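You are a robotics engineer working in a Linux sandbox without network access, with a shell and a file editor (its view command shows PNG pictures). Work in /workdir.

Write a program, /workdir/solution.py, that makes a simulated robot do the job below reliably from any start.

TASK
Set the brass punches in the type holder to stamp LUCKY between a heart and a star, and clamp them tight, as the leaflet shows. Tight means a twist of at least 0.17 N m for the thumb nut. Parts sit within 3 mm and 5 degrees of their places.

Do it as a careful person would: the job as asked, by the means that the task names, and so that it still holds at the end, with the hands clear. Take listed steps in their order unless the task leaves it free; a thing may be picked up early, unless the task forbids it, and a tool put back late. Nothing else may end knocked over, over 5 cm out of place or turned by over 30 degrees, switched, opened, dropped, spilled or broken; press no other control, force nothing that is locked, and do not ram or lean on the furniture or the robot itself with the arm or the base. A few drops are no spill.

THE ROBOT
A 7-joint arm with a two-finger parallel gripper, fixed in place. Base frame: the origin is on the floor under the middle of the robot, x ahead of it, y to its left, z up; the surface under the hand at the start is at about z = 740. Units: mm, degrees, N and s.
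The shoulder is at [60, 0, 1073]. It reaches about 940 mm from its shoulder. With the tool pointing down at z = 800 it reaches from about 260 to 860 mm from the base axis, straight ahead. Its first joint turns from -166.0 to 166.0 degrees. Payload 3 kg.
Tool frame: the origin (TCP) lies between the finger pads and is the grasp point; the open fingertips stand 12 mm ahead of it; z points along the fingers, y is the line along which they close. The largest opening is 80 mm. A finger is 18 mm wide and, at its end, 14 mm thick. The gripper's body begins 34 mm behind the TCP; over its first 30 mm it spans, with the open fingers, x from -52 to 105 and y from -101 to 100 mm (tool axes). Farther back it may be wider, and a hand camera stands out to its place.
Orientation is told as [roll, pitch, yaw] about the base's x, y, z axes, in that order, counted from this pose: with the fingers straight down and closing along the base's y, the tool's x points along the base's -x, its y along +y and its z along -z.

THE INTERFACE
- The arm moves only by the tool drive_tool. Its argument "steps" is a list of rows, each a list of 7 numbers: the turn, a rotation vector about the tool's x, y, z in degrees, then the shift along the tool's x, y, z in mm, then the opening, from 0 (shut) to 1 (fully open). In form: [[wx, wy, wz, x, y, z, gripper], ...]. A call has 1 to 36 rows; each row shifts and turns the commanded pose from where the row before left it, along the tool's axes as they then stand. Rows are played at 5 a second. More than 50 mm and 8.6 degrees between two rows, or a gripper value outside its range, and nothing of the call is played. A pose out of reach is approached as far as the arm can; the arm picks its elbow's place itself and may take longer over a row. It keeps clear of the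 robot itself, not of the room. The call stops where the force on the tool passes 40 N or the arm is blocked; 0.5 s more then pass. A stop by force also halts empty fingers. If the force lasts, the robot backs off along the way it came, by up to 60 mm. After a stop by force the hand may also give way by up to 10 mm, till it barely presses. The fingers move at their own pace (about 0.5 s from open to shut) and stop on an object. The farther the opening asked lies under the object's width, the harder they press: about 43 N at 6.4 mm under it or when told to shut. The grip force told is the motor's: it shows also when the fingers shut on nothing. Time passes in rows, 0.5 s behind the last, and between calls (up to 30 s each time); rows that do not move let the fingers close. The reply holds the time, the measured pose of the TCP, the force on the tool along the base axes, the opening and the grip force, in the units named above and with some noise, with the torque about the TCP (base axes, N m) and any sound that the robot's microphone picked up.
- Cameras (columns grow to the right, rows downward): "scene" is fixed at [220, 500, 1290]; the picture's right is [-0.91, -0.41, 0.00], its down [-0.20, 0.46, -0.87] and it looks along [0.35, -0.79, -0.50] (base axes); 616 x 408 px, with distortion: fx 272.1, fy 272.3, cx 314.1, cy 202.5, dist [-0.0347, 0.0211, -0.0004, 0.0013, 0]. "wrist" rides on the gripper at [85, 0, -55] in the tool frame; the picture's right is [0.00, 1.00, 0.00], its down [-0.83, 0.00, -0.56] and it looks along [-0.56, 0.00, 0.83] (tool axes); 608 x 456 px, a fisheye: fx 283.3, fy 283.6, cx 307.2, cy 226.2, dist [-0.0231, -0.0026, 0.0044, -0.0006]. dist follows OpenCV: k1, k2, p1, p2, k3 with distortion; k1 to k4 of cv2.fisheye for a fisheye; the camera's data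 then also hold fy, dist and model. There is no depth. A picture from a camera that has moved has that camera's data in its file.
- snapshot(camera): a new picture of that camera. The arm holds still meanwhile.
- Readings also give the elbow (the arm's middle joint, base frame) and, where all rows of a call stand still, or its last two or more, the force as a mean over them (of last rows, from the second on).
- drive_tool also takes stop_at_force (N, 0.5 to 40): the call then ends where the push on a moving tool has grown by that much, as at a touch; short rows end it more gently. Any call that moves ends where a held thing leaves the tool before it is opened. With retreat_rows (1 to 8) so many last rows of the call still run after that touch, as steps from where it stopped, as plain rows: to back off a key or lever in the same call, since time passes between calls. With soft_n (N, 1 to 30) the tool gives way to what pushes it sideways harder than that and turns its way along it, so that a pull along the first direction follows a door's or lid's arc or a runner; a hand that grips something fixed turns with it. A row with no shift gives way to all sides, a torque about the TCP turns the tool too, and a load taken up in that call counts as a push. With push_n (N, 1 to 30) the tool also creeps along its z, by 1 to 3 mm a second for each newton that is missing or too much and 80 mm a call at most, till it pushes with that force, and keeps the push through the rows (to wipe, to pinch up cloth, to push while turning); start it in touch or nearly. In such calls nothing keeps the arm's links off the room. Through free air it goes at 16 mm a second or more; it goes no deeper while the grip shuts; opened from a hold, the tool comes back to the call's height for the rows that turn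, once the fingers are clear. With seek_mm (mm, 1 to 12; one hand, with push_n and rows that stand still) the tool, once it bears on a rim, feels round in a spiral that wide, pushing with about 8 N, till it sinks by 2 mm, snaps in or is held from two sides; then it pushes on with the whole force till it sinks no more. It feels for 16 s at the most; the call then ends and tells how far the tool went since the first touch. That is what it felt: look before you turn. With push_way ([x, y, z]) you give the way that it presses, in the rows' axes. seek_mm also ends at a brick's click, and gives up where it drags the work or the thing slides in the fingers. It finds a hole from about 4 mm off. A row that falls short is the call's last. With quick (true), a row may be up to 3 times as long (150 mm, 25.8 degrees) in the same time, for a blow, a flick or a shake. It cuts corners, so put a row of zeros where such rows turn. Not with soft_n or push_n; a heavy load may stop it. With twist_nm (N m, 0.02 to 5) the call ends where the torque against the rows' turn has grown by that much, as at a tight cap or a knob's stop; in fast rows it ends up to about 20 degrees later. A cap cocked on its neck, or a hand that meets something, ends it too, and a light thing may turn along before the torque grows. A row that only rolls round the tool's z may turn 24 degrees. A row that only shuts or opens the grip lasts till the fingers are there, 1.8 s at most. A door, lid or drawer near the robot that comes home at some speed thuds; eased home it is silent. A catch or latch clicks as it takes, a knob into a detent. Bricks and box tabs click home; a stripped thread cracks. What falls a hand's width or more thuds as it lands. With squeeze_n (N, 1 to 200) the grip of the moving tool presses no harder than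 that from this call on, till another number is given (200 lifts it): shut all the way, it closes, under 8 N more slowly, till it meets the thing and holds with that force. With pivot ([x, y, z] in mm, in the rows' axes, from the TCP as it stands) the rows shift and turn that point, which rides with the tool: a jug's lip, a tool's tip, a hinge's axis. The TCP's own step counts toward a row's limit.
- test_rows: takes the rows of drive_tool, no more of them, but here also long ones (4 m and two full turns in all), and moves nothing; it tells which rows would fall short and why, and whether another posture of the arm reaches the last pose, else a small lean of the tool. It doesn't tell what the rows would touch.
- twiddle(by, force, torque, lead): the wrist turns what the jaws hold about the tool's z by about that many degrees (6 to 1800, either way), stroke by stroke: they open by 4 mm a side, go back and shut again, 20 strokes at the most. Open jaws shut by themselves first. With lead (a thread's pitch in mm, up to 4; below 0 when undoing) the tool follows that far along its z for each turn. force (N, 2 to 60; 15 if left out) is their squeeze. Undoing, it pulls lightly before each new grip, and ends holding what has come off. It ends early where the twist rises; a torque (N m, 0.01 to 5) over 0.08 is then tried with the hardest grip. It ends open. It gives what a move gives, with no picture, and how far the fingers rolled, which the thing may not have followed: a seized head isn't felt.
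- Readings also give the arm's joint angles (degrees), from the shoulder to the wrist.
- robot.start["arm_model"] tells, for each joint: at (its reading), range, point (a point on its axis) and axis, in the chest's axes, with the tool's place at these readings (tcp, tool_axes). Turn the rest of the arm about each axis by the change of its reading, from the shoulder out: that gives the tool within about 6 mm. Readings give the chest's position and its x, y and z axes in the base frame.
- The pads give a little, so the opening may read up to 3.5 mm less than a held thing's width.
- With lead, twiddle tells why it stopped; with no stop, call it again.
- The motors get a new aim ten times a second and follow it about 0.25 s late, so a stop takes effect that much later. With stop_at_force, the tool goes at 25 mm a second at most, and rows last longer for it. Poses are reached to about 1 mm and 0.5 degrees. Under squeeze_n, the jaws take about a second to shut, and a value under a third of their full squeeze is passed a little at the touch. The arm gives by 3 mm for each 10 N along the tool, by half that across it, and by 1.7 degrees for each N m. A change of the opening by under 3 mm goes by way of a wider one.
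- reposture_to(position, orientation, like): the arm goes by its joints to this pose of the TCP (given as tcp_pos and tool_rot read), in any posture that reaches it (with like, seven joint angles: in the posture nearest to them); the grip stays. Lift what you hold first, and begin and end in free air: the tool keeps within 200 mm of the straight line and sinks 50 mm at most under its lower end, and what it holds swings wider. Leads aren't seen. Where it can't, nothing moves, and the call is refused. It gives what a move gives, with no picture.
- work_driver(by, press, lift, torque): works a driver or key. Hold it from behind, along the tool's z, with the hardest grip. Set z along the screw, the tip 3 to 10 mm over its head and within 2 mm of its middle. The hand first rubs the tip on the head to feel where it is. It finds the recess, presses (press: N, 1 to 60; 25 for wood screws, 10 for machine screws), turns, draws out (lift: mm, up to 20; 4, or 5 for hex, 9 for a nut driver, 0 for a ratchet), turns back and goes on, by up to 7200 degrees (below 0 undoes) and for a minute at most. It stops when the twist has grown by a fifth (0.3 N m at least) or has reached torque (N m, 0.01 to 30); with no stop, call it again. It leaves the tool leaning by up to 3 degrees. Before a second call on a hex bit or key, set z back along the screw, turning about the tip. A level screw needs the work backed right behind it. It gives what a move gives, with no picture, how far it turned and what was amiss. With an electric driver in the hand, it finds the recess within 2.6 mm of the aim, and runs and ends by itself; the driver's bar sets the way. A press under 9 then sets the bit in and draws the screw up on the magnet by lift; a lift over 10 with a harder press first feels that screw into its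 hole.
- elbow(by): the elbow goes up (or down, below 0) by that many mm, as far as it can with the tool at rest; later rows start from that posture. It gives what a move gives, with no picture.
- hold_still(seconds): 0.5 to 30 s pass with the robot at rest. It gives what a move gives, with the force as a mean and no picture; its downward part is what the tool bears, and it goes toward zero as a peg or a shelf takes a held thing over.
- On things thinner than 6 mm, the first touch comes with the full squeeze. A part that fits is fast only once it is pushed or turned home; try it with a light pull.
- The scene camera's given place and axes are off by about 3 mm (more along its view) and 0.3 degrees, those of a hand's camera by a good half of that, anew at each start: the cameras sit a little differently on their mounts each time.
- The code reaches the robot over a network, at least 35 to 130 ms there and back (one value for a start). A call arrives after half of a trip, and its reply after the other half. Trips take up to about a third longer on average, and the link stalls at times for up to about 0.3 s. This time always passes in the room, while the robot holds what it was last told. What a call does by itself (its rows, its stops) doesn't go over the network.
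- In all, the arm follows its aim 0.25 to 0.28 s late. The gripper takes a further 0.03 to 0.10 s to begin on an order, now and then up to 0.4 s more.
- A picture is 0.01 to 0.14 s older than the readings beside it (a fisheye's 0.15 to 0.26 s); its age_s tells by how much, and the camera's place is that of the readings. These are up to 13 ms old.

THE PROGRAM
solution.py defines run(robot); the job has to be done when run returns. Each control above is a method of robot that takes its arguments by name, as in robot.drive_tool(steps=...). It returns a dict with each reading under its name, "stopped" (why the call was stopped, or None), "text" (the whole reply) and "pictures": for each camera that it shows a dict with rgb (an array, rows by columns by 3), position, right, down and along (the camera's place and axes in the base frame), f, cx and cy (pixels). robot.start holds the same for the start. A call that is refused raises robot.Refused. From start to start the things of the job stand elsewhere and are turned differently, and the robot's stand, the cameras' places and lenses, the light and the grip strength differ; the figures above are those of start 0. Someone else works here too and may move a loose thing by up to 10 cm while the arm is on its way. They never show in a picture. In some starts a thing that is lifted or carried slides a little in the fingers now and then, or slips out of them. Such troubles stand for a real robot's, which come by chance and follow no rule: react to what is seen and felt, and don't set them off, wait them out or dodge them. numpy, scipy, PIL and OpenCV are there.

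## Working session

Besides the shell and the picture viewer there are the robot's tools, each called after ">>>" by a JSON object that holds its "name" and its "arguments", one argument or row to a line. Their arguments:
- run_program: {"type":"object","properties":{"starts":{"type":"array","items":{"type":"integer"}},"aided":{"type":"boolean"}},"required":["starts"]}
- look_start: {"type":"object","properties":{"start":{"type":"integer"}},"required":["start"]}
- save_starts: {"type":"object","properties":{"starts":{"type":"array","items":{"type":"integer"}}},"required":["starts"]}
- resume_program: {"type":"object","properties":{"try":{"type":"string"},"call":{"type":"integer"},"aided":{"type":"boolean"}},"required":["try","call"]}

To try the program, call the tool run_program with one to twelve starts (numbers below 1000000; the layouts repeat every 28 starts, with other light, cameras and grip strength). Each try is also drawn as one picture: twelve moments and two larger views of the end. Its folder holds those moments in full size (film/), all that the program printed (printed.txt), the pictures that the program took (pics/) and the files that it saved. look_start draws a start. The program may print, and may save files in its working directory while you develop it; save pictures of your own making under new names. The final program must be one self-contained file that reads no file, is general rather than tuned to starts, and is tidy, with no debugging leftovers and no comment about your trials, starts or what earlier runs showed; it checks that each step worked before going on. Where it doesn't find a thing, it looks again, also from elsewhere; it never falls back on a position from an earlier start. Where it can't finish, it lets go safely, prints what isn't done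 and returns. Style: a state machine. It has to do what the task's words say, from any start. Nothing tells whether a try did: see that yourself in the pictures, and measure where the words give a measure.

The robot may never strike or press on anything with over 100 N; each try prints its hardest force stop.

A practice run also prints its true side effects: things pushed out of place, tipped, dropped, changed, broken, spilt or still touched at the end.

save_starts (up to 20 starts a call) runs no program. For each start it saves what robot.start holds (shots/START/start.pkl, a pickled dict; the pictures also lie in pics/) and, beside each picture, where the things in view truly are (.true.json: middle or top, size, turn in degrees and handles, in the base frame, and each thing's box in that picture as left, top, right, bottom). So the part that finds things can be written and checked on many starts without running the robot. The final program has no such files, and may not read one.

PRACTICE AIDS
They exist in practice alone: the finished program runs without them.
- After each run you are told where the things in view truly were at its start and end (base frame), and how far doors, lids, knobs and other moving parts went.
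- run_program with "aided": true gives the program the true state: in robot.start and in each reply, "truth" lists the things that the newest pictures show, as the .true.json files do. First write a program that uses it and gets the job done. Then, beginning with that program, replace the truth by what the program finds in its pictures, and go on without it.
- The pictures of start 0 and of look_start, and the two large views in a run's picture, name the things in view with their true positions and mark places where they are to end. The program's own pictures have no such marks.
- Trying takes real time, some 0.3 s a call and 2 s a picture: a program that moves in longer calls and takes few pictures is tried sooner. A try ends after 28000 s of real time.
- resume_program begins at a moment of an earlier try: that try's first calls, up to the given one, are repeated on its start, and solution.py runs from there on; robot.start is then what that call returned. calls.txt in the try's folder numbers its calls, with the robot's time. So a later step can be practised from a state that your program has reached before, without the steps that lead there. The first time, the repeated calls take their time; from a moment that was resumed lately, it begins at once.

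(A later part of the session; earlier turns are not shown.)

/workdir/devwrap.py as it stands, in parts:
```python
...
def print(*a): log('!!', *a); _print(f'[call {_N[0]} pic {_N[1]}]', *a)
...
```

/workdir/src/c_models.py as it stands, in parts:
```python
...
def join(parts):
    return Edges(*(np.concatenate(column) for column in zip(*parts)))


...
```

View /workdir/pics/a.png

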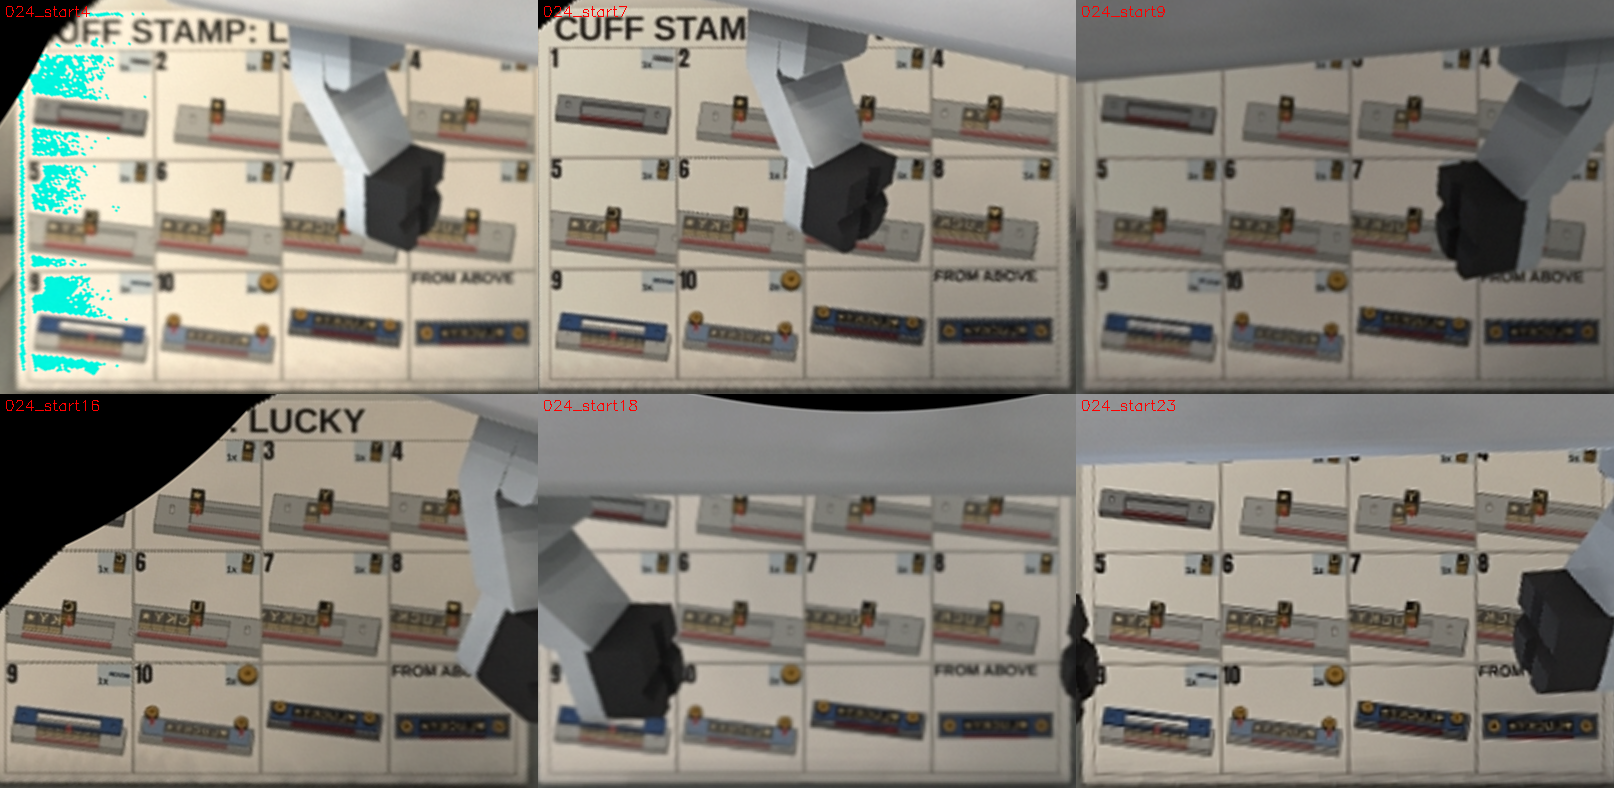

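View /workdir/runs/024_start18/film.png

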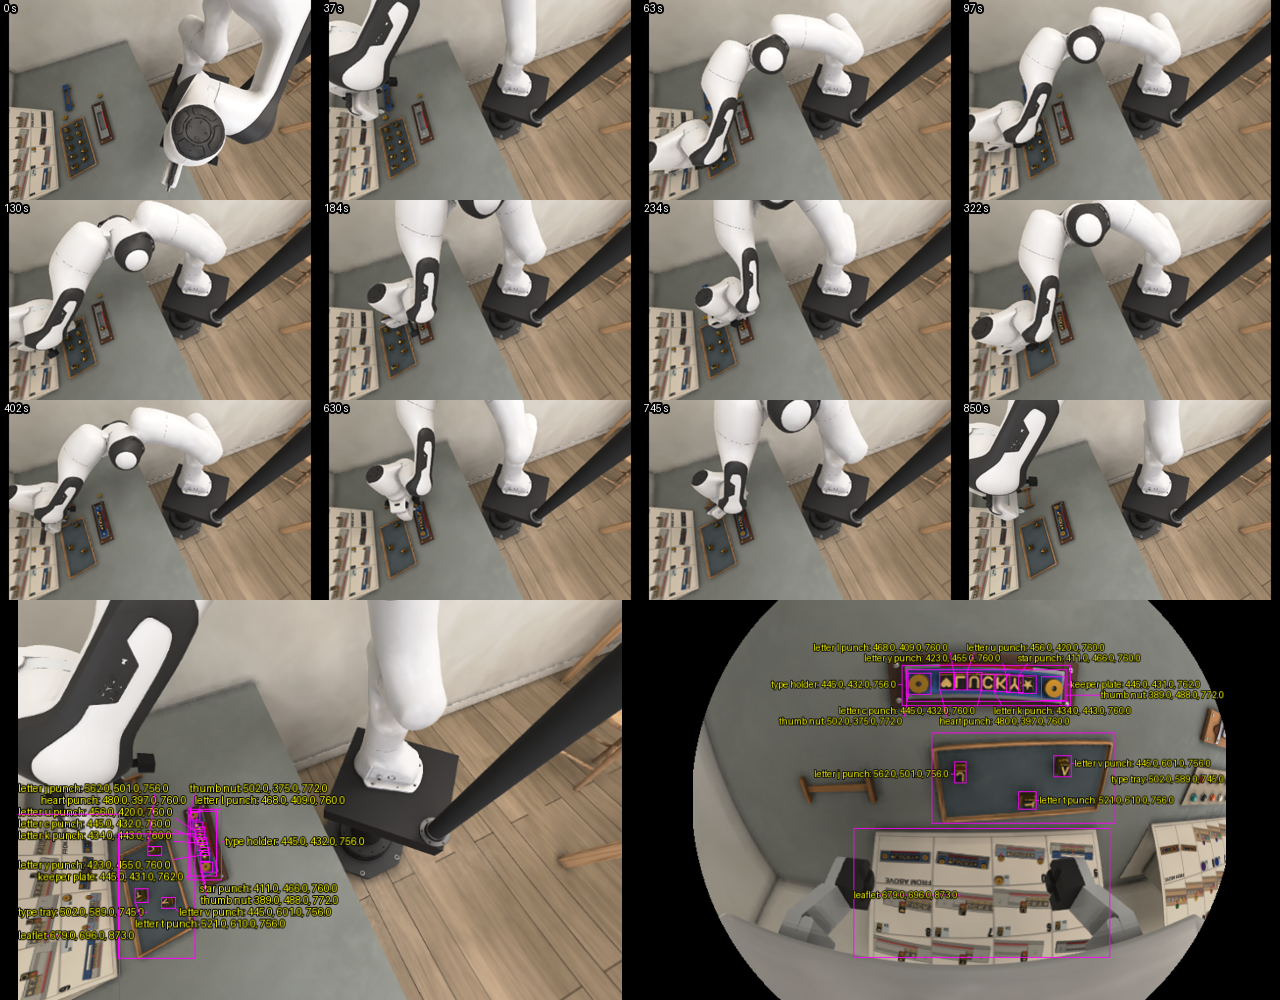

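View /workdir/pics/leaf_a.png

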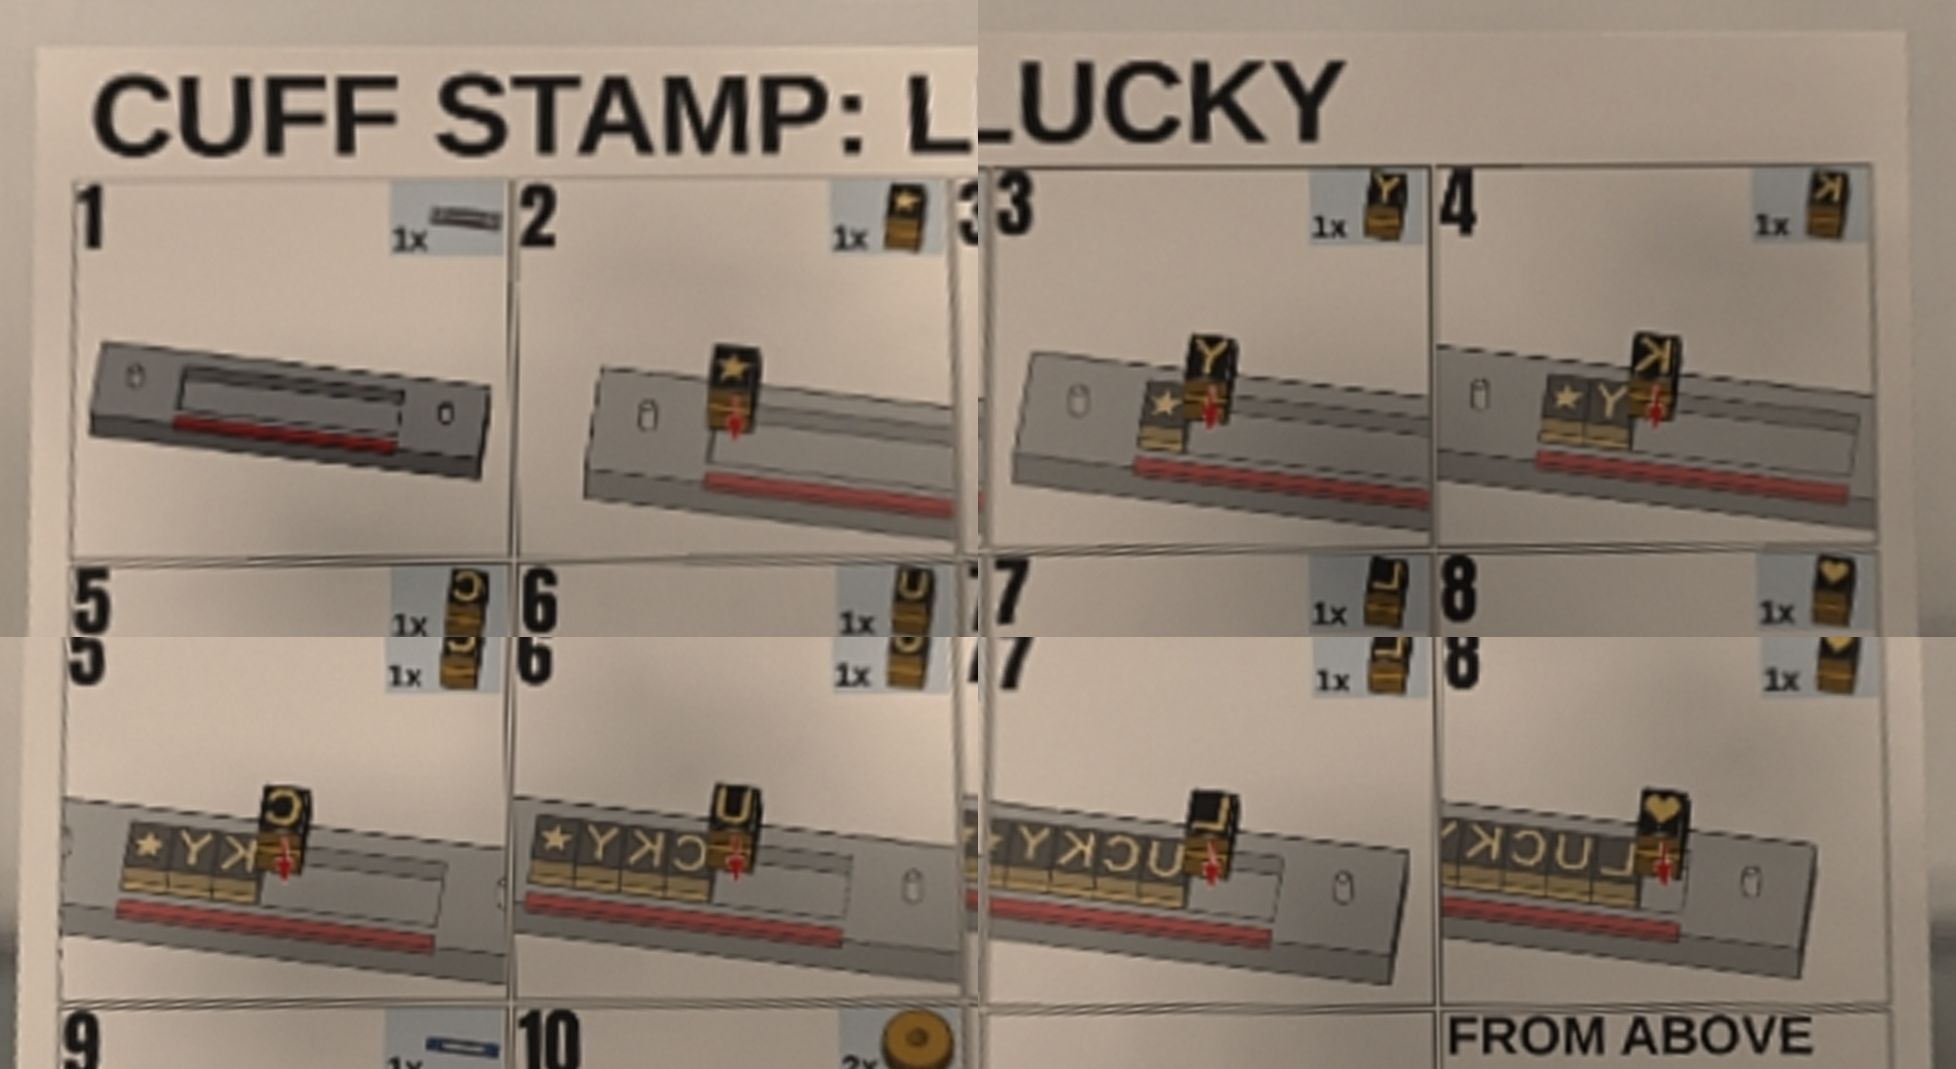

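```bash
cd /workdir && cat src/b_geom.py src/c_models.py
```

```text
# ---------------------------------------------------------------- geometry

def pose(x=0.0, y=0.0, z=0.0, roll=0.0, pitch=0.0, yaw=0.0):
    matrix = np.eye(4)
    matrix[:3, :3] = Rotation.from_euler("xyz", [roll, pitch, yaw], degrees=True).as_matrix()
    matrix[:3, 3] = x, y, z
    return matrix


inverse = np.linalg.inv


def carry(frame, points):
    """Points given in a frame, as seen from that frame's parent."""
    return np.asarray(points, float) @ frame[:3, :3].T + frame[:3, 3]


def unit(vectors):
    return vectors / (np.linalg.norm(vectors, axis=-1, keepdims=True) + 1e-12)


def wrap(angle):
    return (angle + 180.0) % 360.0 - 180.0


def bearing(vector):
    return float(np.degrees(np.arctan2(vector[1], vector[0])))


def elevation(vector):
    return float(np.degrees(np.arctan2(vector[2], np.hypot(*vector[:2]))))


def yaw_of(frame):
    return bearing(frame[:2, 0])


def tilt_of(frame):
    return float(np.degrees(np.arccos(np.clip(frame[2, 2], -1.0, 1.0))))


def apart(a, b):
    """Level distance between two poses."""
    return float(np.linalg.norm(a[:2, 3] - b[:2, 3]))


def distance(a, b):
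    return float(np.linalg.norm(a[:3, 3] - b[:3, 3]))


def angle_between(a, b):
    return float(np.degrees(Rotation.from_matrix(a[:3, :3].T @ b[:3, :3]).magnitude()))


def raised(frame, height):
    return pose(z=height) @ frame


def ray_entry(eye, points, boxes):
    """Where rays first enter any box: 0 at the eye, 1 at their point, inf for a miss."""
    ways = points - eye + 1e-9
    entry = np.full(ways.shape[:-1], np.inf)
    for low, high in boxes:
        a, b = (np.array(low) - eye) / ways, (np.array(high) - eye) / ways
        near, far = np.minimum(a, b).max(-1), np.maximum(a, b).min(-1)
        entry = np.where((near < far) & (far > 0), np.minimum(entry, near), entry)
    return entry


def entry_into(frame, boxes, eye, points):
    """The same for boxes that are given in a frame."""
    back = inverse(frame)
    return ray_entry(carry(back, eye), carry(back, points), boxes)


# ---------------------------------------------------------------- pictures

GREY, YELLOW, BLUE, BRASS = range(4)
CHANNEL_MIX = np.array([[0.3, 0.59, 0.11], [0.2, 0.8, -1.25], [-1.0, 0.0, 1.0]], np.float32)


def ramp(values, low, high):
    return np.clip((values - low) / (high - low), 0, 1).astype(np.float32)


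def hues(rgb):
    """Redness, yellowness and blueness, whatever the brightness."""
    red, green, blue = np.moveaxis(rgb / (rgb.sum(-1, keepdims=True) + 30), -1, 0)
    return red - green, green - blue, blue - red


def brassiness(rgb):
    redness, yellowness, _ = hues(rgb)
    return ramp(yellowness - np.maximum(redness - 0.08, 0), 0.08, 0.14)


def hand_boxes(opening):
    """What hides things from the wrist camera: the gripper's body and fingers."""
    half = opening / 2
    boxes = [((-22, -104, 32), (22, 104, 90))]
    for wide, inner, outer, low, high in ((10, 1.5, 15.5, -12.7, 12), (13, 6, 29, 6, 34)):
        boxes.append(((-wide, half + inner, low), (wide, half + outer, high)))
        boxes.append(((-wide, -half - outer, low), (wide, -half - inner, high)))
    return boxes


class View:
    """A white-balanced picture with its camera, and the hand and holder that hide things in it."""

    def __init__(self, picture, hand=None, opening=0.0, mount=np.eye(4), holder=None):
        self.lens, self.hand = picture, hand
        self.solids = [(frame, boxes) for frame, boxes in ((hand, hand_boxes(opening)), (holder, HOLDER_BOXES))
                       if frame is not None]
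        self.given = np.eye(4)
        self.given[:3] = np.column_stack([picture[k] for k in ("right", "down", "along", "position")])
        self.remount(mount)
        rgb = np.asarray(picture["rgb"], np.float32)
        self.size = np.array(rgb.shape[1::-1])
        white = np.median((rgb if hand is None else self.body_patch(rgb)).reshape(-1, 3), axis=0) + 1
        self.rgb = rgb * (white.mean() / white)
        self.channels = np.dstack([self.rgb @ CHANNEL_MIX.T, cv2.GaussianBlur(brassiness(self.rgb), (0, 0), 2)])

    def body_patch(self, rgb):
        """Pixels of the gripper's white body."""
        spots = [(-20, y, z) for y in range(-30, 31, 3) for z in (44, 46, 48)]
        columns, rows = np.clip(self.project(carry(self.hand, spots)).astype(int), 0, self.size - 1).T
        return rgb[rows, columns]

    def remount(self, mount):
        self.camera = self.given @ mount
        self.eye = self.camera[:3, 3]

    def project(self, points):
        x, y, z = np.moveaxis((points - self.eye) @ self.camera[:3, :3], -1, 0)
        lens = self.lens
        k = lens.get("dist", np.zeros(5))
        if lens.get("model") == "fisheye":
            radius = np.hypot(x, y) + 1e-12
            angle = np.minimum(np.arctan2(radius, z), 1.6)
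            s = angle ** 2
            scale = angle * (1 + s * (k[0] + s * (k[1] + s * (k[2] + s * k[3])))) / radius
            u, v = x * scale, y * scale
        else:
            depth = np.maximum(z, 1.0)
            x, y = x / depth, y / depth
            s = np.minimum(x * x + y * y, 3.0)
            scale = 1 + s * (k[0] + s * (k[1] + s * k[4]))
            u = x * scale + 2 * k[2] * x * y + k[3] * (s + 2 * x * x)
            v = y * scale + 2 * k[3] * x * y + k[2] * (s + 2 * y * y)
        return np.stack([lens["cx"] + lens["f"] * u, lens["cy"] + lens.get("fy", lens["f"]) * v], -1)

    def shows(self, points):
        pixels = self.project(points)
        shown = ((pixels > 3) & (pixels < self.size - 4)).all(-1)
        if self.lens.get("model") == "fisheye":
            shown &= np.linalg.norm(pixels - self.size / 2, axis=-1) < 0.48 * self.size[0]
        for frame, boxes in self.solids:
            shown &= entry_into(frame, boxes, self.eye, points) > 1
        return shown

    def sample(self, pixels, channel, blur=0.0):
        image = cv2.GaussianBlur(self.channels, (0, 0), blur) if blur else self.channels
        where = [pixels[..., 1], pixels[..., 0], np.broadcast_to(channel, pixels.shape[:-1])]
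        return map_coordinates(image, where, order=1, mode="nearest")


class Plan:
    """A view redrawn on the xy plane of a frame: columns along x, rows along y."""

    def __init__(self, view, frame, half_x, half_y, step):
        self.frame, self.step = frame, step
        x, y = np.meshgrid(np.arange(-half_x, half_x + step / 2, step),
                           np.arange(-half_y, half_y + step / 2, step))
        self.points = carry(frame, np.dstack([x, y, np.zeros_like(x)]))
        self.shown = view.shows(self.points)
        self.rgb = cv2.remap(view.rgb, view.project(self.points).astype(np.float32), None, cv2.INTER_LINEAR)
        self.rgb[~self.shown] = 0
        self.grey = self.rgb @ CHANNEL_MIX[GREY]
        self.redness, self.yellowness, self.blueness = hues(self.rgb)

    def peaks(self, score, least, spacing):
        """Rows and columns of the score's peaks, the highest first."""
        tops = np.argwhere((score > least) & (score == maximum_filter(score, int(spacing / self.step) | 1)))
        kept = []
        for top in sorted(tops, key=lambda cell: -score[tuple(cell)]):
            if all(np.linalg.norm(top - other) * self.step > spacing for other in kept):
                kept.append(top)
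        return [tuple(top) for top in kept]

    def match(self, layers, radius, angles, least, spacing):
        """Poses of a pattern. A layer is (image, weight, region(x, y)); its mean there counts."""
        ticks = np.arange(-round(radius / self.step), round(radius / self.step) + 1) * self.step
        u, v = np.meshgrid(ticks, ticks)
        best, turn = np.full(self.grey.shape, -np.inf), np.zeros(self.grey.shape)
        for angle in angles:
            c, s = np.cos(np.radians(angle)), np.sin(np.radians(angle))
            score = 0
            for image, weight, region in layers:
                kernel = region(c * u + s * v, c * v - s * u).astype(np.float32)
                kernel *= weight / kernel.sum()
                score = score + cv2.filter2D(image, -1, kernel, borderType=cv2.BORDER_CONSTANT)
            turn[score > best] = angle
            best = np.maximum(best, score)
        return [pose(*self.points[cell], yaw=yaw_of(self.frame) + turn[cell])
                for cell in self.peaks(best, least, spacing)]


def oblong(half_x, half_y, at_y=0.0, without=None):
    def region(x, y):
        inside = (abs(x) <= half_x) & (abs(y - at_y) <= half_y)
        return inside if without is None else inside & ~without(x, y)
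    return region


def ring(inner, outer):
    return lambda x, y: (np.hypot(x, y) >= inner) & (np.hypot(x, y) <= outer)


# ---------------------------------------------------------------- edge models
# A model gives the edges that show from an eye (in the part's frame): points,
# tangents, the side on which the picture's channel is higher, and that channel.

Edges = namedtuple("Edges", "points tangents sides channel")


def join(parts):
    return Edges(*(np.concatenate(column) for column in zip(*parts)))


def select(edges, keep):
    return Edges(*(column[keep] for column in edges))


def line(start, end, side, channel, spacing):
    start, end = np.array(start, float), np.array(end, float)
    count = max(1, int(np.linalg.norm(end - start) / spacing) - 1)
    points = np.linspace(start, end, count + 2)[1:-1]
    return Edges(points, np.tile(unit(end - start), (count, 1)),
                 np.tile(np.array(side, float), (count, 1)), np.full(count, channel))


def circle(radius, z, outward, channel, count):
    angles = np.linspace(0, 2 * np.pi, count, endpoint=False)
    spokes = np.column_stack([np.cos(angles), np.sin(angles), np.zeros(count)])
    return Edges(radius * spokes + [0, 0, z], np.cross([0, 0, 1], spokes), outward * spokes,
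                 np.full(count, channel))


@lru_cache(maxsize=None)
def wireframe(boxes, channel, spacing):
    parts = []
    for box, axis in product(np.array(boxes, float), range(3)):
        others = [(axis + 1) % 3, (axis + 2) % 3]
        for corner in product((0, 1), repeat=2):
            ends = box.copy()
            ends[:, others] = box[corner, others]
            parts.append(line(*ends, box.mean(0) - ends.mean(0), channel, spacing))
    return join(parts)


def silhouette(edges, eye, hits):
    """The edges that stand against the background; hits tells which rays meet the solid."""
    inward = unit(np.cross(edges.tangents, edges.points - eye))
    inward *= np.sign((inward * edges.sides).sum(1, keepdims=True))
    covered = hits(edges.points - 0.05 * inward) | hits(edges.points - inward)
    return select(edges._replace(sides=inward), ~covered)


def box_silhouette(boxes, eye, channel, spacing):
    return silhouette(wireframe(boxes, channel, spacing), eye,
                      lambda points: np.isfinite(ray_entry(eye, points, boxes)))


def holder_edges(_eye):
    parts = [((-100, 22), (100, 22), (0, -1)), ((-POCKET_END, -17.5), (POCKET_END, -17.5), (0, 1))]
    for s in (-1, 1):
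        parts += [((100 * s, -22), (100 * s, 22), (-s, 0)), ((58 * s, -22), (100 * s, -22), (0, 1)),
                  ((POCKET_END * s, -POCKET_SIDE), (POCKET_END * s, POCKET_SIDE), (s, 0)),
                  ((-POCKET_END, POCKET_SIDE * s), (POCKET_END, POCKET_SIDE * s), (0, s))]
    return join([line((*a, HOLDER_TOP), (*b, HOLDER_TOP), (*side, 0), GREY, 3.0) for a, b, side in parts])


def keeper_edges(eye):
    edges = box_silhouette(KEEPER_BOXES, eye, BLUE, 1.0)
    crosswise = abs(edges.tangents[:, 0]) < 0.5
    in_shade = (abs(edges.points) < [60, 11, 4.9]).all(1)
    return select(edges, ~in_shade & (crosswise | (np.arange(len(crosswise)) % 4 == 0)))


def nut_edges(eye):
    def hits(points):
        ways = points - eye + 1e-9
        nearest = -(ways[:, :2] @ eye[:2]) / (ways[:, :2] ** 2).sum(1)
        hit = np.zeros(len(points), bool)
        for radius, *heights in NUT_DRUMS:
            shares = np.clip(nearest, *np.sort(np.subtract(heights, eye[2])[:, None] / ways[:, 2], 0))
            hit |= np.linalg.norm(eye[:2] + shares[:, None] * ways[:, :2], axis=1) < radius
        return hit

    parts, flank = [], unit(np.cross([0, 0, 1], eye))
    for radius, low, high in NUT_DRUMS:
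        for z, inward in ((low, 1), (high, -1)):
            rim = circle(radius, z, -1, YELLOW, int(6 * radius))
            parts.append(rim._replace(sides=rim.sides + [0, 0, inward]))
        parts += [line(side + [0, 0, low], side + [0, 0, high], -side, YELLOW, 1.5)
                  for side in (radius * flank, -radius * flank)]
    bores = [circle(3.2, z, 1, GREY, 24) for z, way in ((0, -1), (NUT_HEIGHT, 1)) if way * unit(eye)[2] > 0.4]
    return join([silhouette(join(parts), eye, hits)] + bores)


GLYPH_DOTS, GLYPH_HALF = 20, 10


@lru_cache(maxsize=None)
def glyph_mask(glyph):
    """The glyph on a square of GLYPH_DOTS dots a millimetre, rows along y."""
    def dots(points):
        return np.round((np.array(points) + GLYPH_HALF) * GLYPH_DOTS).astype(np.int32)

    mask = np.zeros((2 * GLYPH_HALF * GLYPH_DOTS + 1,) * 2, np.uint8)
    if glyph == "star":
        t = np.radians(np.arange(10) * 36)
        radii = np.tile([7.2, 2.95], 5)
        cv2.fillPoly(mask, [dots(np.column_stack([radii * np.sin(t), radii * np.cos(t) - 0.55]))], 1)
    elif glyph == "heart":
        t = np.linspace(0, 2 * np.pi, 80)
        height = 13 * np.cos(t) - 5 * np.cos(2 * t) - 2 * np.cos(3 * t) - np.cos(4 * t)
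        cv2.fillPoly(mask, [dots(np.column_stack([6.5 * np.sin(t) ** 3, 0.44 * height + 1.05]))], 1)
    else:
        cv2.polylines(mask, [dots(s) for s in LETTERS[glyph]], False, 1, int(STROKE_WIDTH * GLYPH_DOTS))
    return mask


@lru_cache(maxsize=None)
def glyph_outline(glyph):
    contour = max(cv2.findContours(glyph_mask(glyph), cv2.RETR_EXTERNAL, cv2.CHAIN_APPROX_NONE)[0], key=len)
    points = np.column_stack([contour[:, 0] / GLYPH_DOTS - GLYPH_HALF, np.zeros(len(contour))])
    ahead, behind = unit(np.roll(points, -12, 0) - points), unit(points - np.roll(points, 12, 0))
    tangents = unit(ahead + behind)
    inward = np.cross([0, 0, np.sign(cv2.contourArea(contour, oriented=True))], tangents)
    smooth = ((ahead * behind).sum(1) > 0.7) & (np.arange(len(points)) % 12 == 0)
    return select(Edges(points, tangents, inward, np.full(len(points), GREY)), smooth)


def glyph_model(glyph):
    """The glyph's top edges that stand against the black face, with no flank in between."""
    def glyph_edges(eye):
        outline = glyph_outline(glyph)
        outline = outline._replace(points=outline.points + [0, 0, GLYPH_Z])
        slants = (eye - outline.points) / max(eye[2] - GLYPH_Z, 1.0)
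        behind = outline.points - (GLYPH_Z - FACE_Z) * slants
        on_face = (abs(behind[:, :2]) < np.subtract(FACE_HALF, 0.4)).all(1)
        return select(outline, on_face & ((slants * outline.sides).sum(1) > -0.35))
    return glyph_edges


def punch_model(glyph=None):
    def punch_edges(eye):
        body = box_silhouette(PUNCH_BOXES, eye, YELLOW, 1.2)
        if eye[2] < FACE_Z:
            return body
        parts = [select(body, body.points[:, 2] < FACE_Z - 0.01)]
        if glyph:
            parts.append(glyph_model(glyph)(eye))
        x, y = FACE_HALF
        for s in (-1, 1):
            if s * eye[0] > x + 0.12 * eye[2]:
                parts.append(line((s * x, -y, FACE_Z), (s * x, y, FACE_Z), (s, 0, 0), YELLOW, 1.2))
            if s * eye[1] > y + 0.12 * eye[2]:
                parts.append(line((-x, s * y, FACE_Z), (x, s * y, FACE_Z), (0, s, 0), YELLOW, 1.2))
        return join(parts)
    return punch_edges


def model_of(part):
    return punch_model(part) if part in GLYPHS else keeper_edges if part == "keeper" else nut_edges


def boxes_of(part):
    nut = (((-11.5, -11.5, 0), (11.5, 11.5, NUT_HEIGHT)),)
    return PUNCH_BOXES if part in GLYPHS else KEEPER_BOXES if part == "keeper" else nut


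def bounds_of(part, margin=0.0):
    boxes = np.array(boxes_of(part), float)
    return np.array([boxes[:, 0].min(0) - margin, boxes[:, 1].max(0) + margin])


def floors_of(part):
    """The heights at which a part is likely to stand."""
    return (0.0, TRAY_FLOOR, POCKET_FLOOR) if part in GLYPHS else (0.0, REST_TOP) if part == "keeper" else (0.0,)


def corners_of(part):
    if part in NUTS:
        return np.vstack([circle(radius, z, 1, GREY, 16).points for radius, *ends in NUT_DRUMS for z in ends])
    return np.array([corner for box in boxes_of(part) for corner in product(*zip(*box))])


# ---------------------------------------------------------------- fitting models to pictures

def edge_normals(view, edges, frame):
    """The edges' pixels, and their normals toward the higher side."""
    pixels, ahead, aside = (view.project(carry(frame, edges.points + 0.2 * step))
                            for step in (0, edges.tangents, edges.sides))
    normals = unit((ahead - pixels)[:, ::-1] * [1, -1])
    return pixels, normals * np.sign((normals * (aside - pixels)).sum(1, keepdims=True))


def shown_edges(view, model, frame):
    edges = model(carry(inverse(frame), view.eye))
    return select(edges, view.shows(carry(frame, edges.points)))


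class EdgeMatch:
    """For each edge point of a model, the steepest step within some pixels of it."""

    def __init__(self, view, model, frame, reach):
        self.view, self.edges = view, shown_edges(view, model, frame)
        pixels, self.normals = edge_normals(view, self.edges, frame)
        offsets = np.arange(-reach - 2, reach + 2.1, 0.25)
        profiles = view.sample(pixels[:, None] + offsets[:, None] * self.normals[:, None],
                               self.edges.channel[:, None])
        slopes = 4 * gaussian_filter1d(profiles, 2.5, axis=1, order=1)
        crests = slopes * (slopes == maximum_filter(slopes, (1, 3)))
        top = (crests * (1 - 0.5 * abs(offsets) / reach))[:, 8:-8].argmax(1) + 8
        before, peak, after = (slopes[np.arange(len(top)), top + i] for i in (-1, 0, 1))
        self.found = (peak > 2.5) & (peak >= before) & (peak >= after)
        between = np.clip((after - before) / np.maximum(2 * peak - before - after, 1e-6), -1, 1) / 8
        self.pixels = pixels + (offsets[top] + between)[:, None] * self.normals

    def misses(self, frame):
        gaps = self.view.project(carry(frame, self.edges.points)) - self.pixels
        return (gaps * self.normals).sum(1) * self.found

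    def agrees(self, frame):
        return self.found * np.exp(-(self.misses(frame) / 1.5) ** 2)


def refine(views, model, guess, spread, reaches=(4, 2.5, 2)):
    """The pose near a guess that fits the pictures, and the share of edges that agree.

    spread tells how far off the guess may be along and about its own axes.
    """
    spread = np.array(spread, float)
    free = np.diag(spread)[spread > 0]
    change = np.zeros(len(free))

    def moved(amounts):
        return guess @ pose(*amounts @ free)

    def misses(amounts, matches):
        frame = moved(amounts)
        return np.concatenate([m.misses(frame) for m in matches] + [amounts])

    for reach in reaches:
        matches = [EdgeMatch(view, model, moved(change), reach) for view in views]
        change = least_squares(misses, change, args=(matches,), loss="cauchy",
                               f_scale=reach / 4, max_nfev=15).x
    agree = np.concatenate([m.agrees(moved(change)) for m in matches])
    return moved(change), agree.sum() / max(len(agree), 15)


def best_guess(views, model, guesses):
    """Of poses that are turned alike, the one whose edges show most clearly."""
    middle, scores = guesses[len(guesses) // 2], 0
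    for view in views:
        edges = shown_edges(view, model, middle)
        normals = edge_normals(view, edges, middle)[1]
        pixels = view.project(np.array([carry(guess, edges.points) for guess in guesses]))
        high, low = view.sample(np.array([pixels + normals, pixels - normals]), edges.channel, 1.0)
        scores = scores + np.tanh((high - low) / 25).sum(1)
    return guesses[int(scores.argmax())]


def calibrate(views, holder):
    """The holder's pose and the camera's true seat on the wrist, from views all round."""
    def apply(values):
        for view in views:
            view.remount(pose(*values[4:]))
        return holder @ pose(*values[:3], yaw=values[3])

    def misses(values, matches):
        frame = apply(values)
        return np.concatenate([m.misses(frame) for m in matches] + [values[4:] * [0.3, 0.3, 0.3, 3, 3, 3]])

    shifted = [holder @ pose(x, y) for x, y in product(range(-12, 13), repeat=2)]
    frames = [best_guess([view], holder_edges, shifted) for view in views]
    values = np.zeros(10)
    for reach in (5, 4, 2, 1.5):
        matches = [EdgeMatch(view, holder_edges, frame, reach) for view, frame in zip(views, frames)]
        values = least_squares(misses, values, args=(matches,), loss="soft_l1", f_scale=0.3).x
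        frames = [apply(values)] * len(views)
    return frames[0], pose(*values[4:]), min(m.agrees(frames[0]).mean() for m in matches)


def reading_bias(views):
    """The level shift of the hand's readings that gives the camera one place on the hand."""
    terms = np.vstack([np.hstack([view.hand[:3, :3], np.eye(3, 2)]) for view in views])
    offsets = np.concatenate([view.given[:3, 3] - view.hand[:3, 3] for view in views])
    return np.append(np.linalg.lstsq(terms, offsets, rcond=None)[0][3:], 0.0)
```

```bash
cd /workdir && cat > lint.py <<'E'
import ast,glob,re,collections
s=''.join(open(f).read() for f in sorted(glob.glob('src/*.py')));t=ast.parse(s)
uses=collections.Counter([n.id for n in ast.walk(t) if isinstance(n,ast.Name) and isinstance(n.ctx,ast.Load)]+[n.attr for n in ast.walk(t) if isinstance(n,ast.Attribute) and isinstance(n.ctx,ast.Load)])
defs=[n.name for n in ast.walk(t) if isinstance(n,(ast.FunctionDef,ast.ClassDef))]+[n.id for n in ast.walk(t) if isinstance(n,ast.Name) and isinstance(n.ctx,ast.Store)]+[n.attr for n in ast.walk(t) if isinstance(n,ast.Attribute) and isinstance(n.ctx,ast.Store)]+[a.asname or a.name for n in ast.walk(t) if isinstance(n,(ast.Import,ast.ImportFrom)) for a in n.names]
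print('unused',sorted({d for d in defs if not uses[d]}))
for f in ast.walk(t):
    if isinstance(f,ast.FunctionDef):
        L={n.id for n in ast.walk(f) if isinstance(n,ast.Name) and isinstance(n.ctx,ast.Load)}
        S={n.id for n in ast.walk(f) if isinstance(n,ast.Name) and isinstance(n.ctx,ast.Store)}|{a.arg for a in f.args.args}
        if S-L-{'_','self'}: print(f.name,S-L-{'_','self'})
print('long',[i+1 for i,l in enumerate(s.split('\n')) if len(l)>120])
E
python lint.py
```

```text
unused ['_', '__init__']
holder_edges {'_eye'}
long []
```

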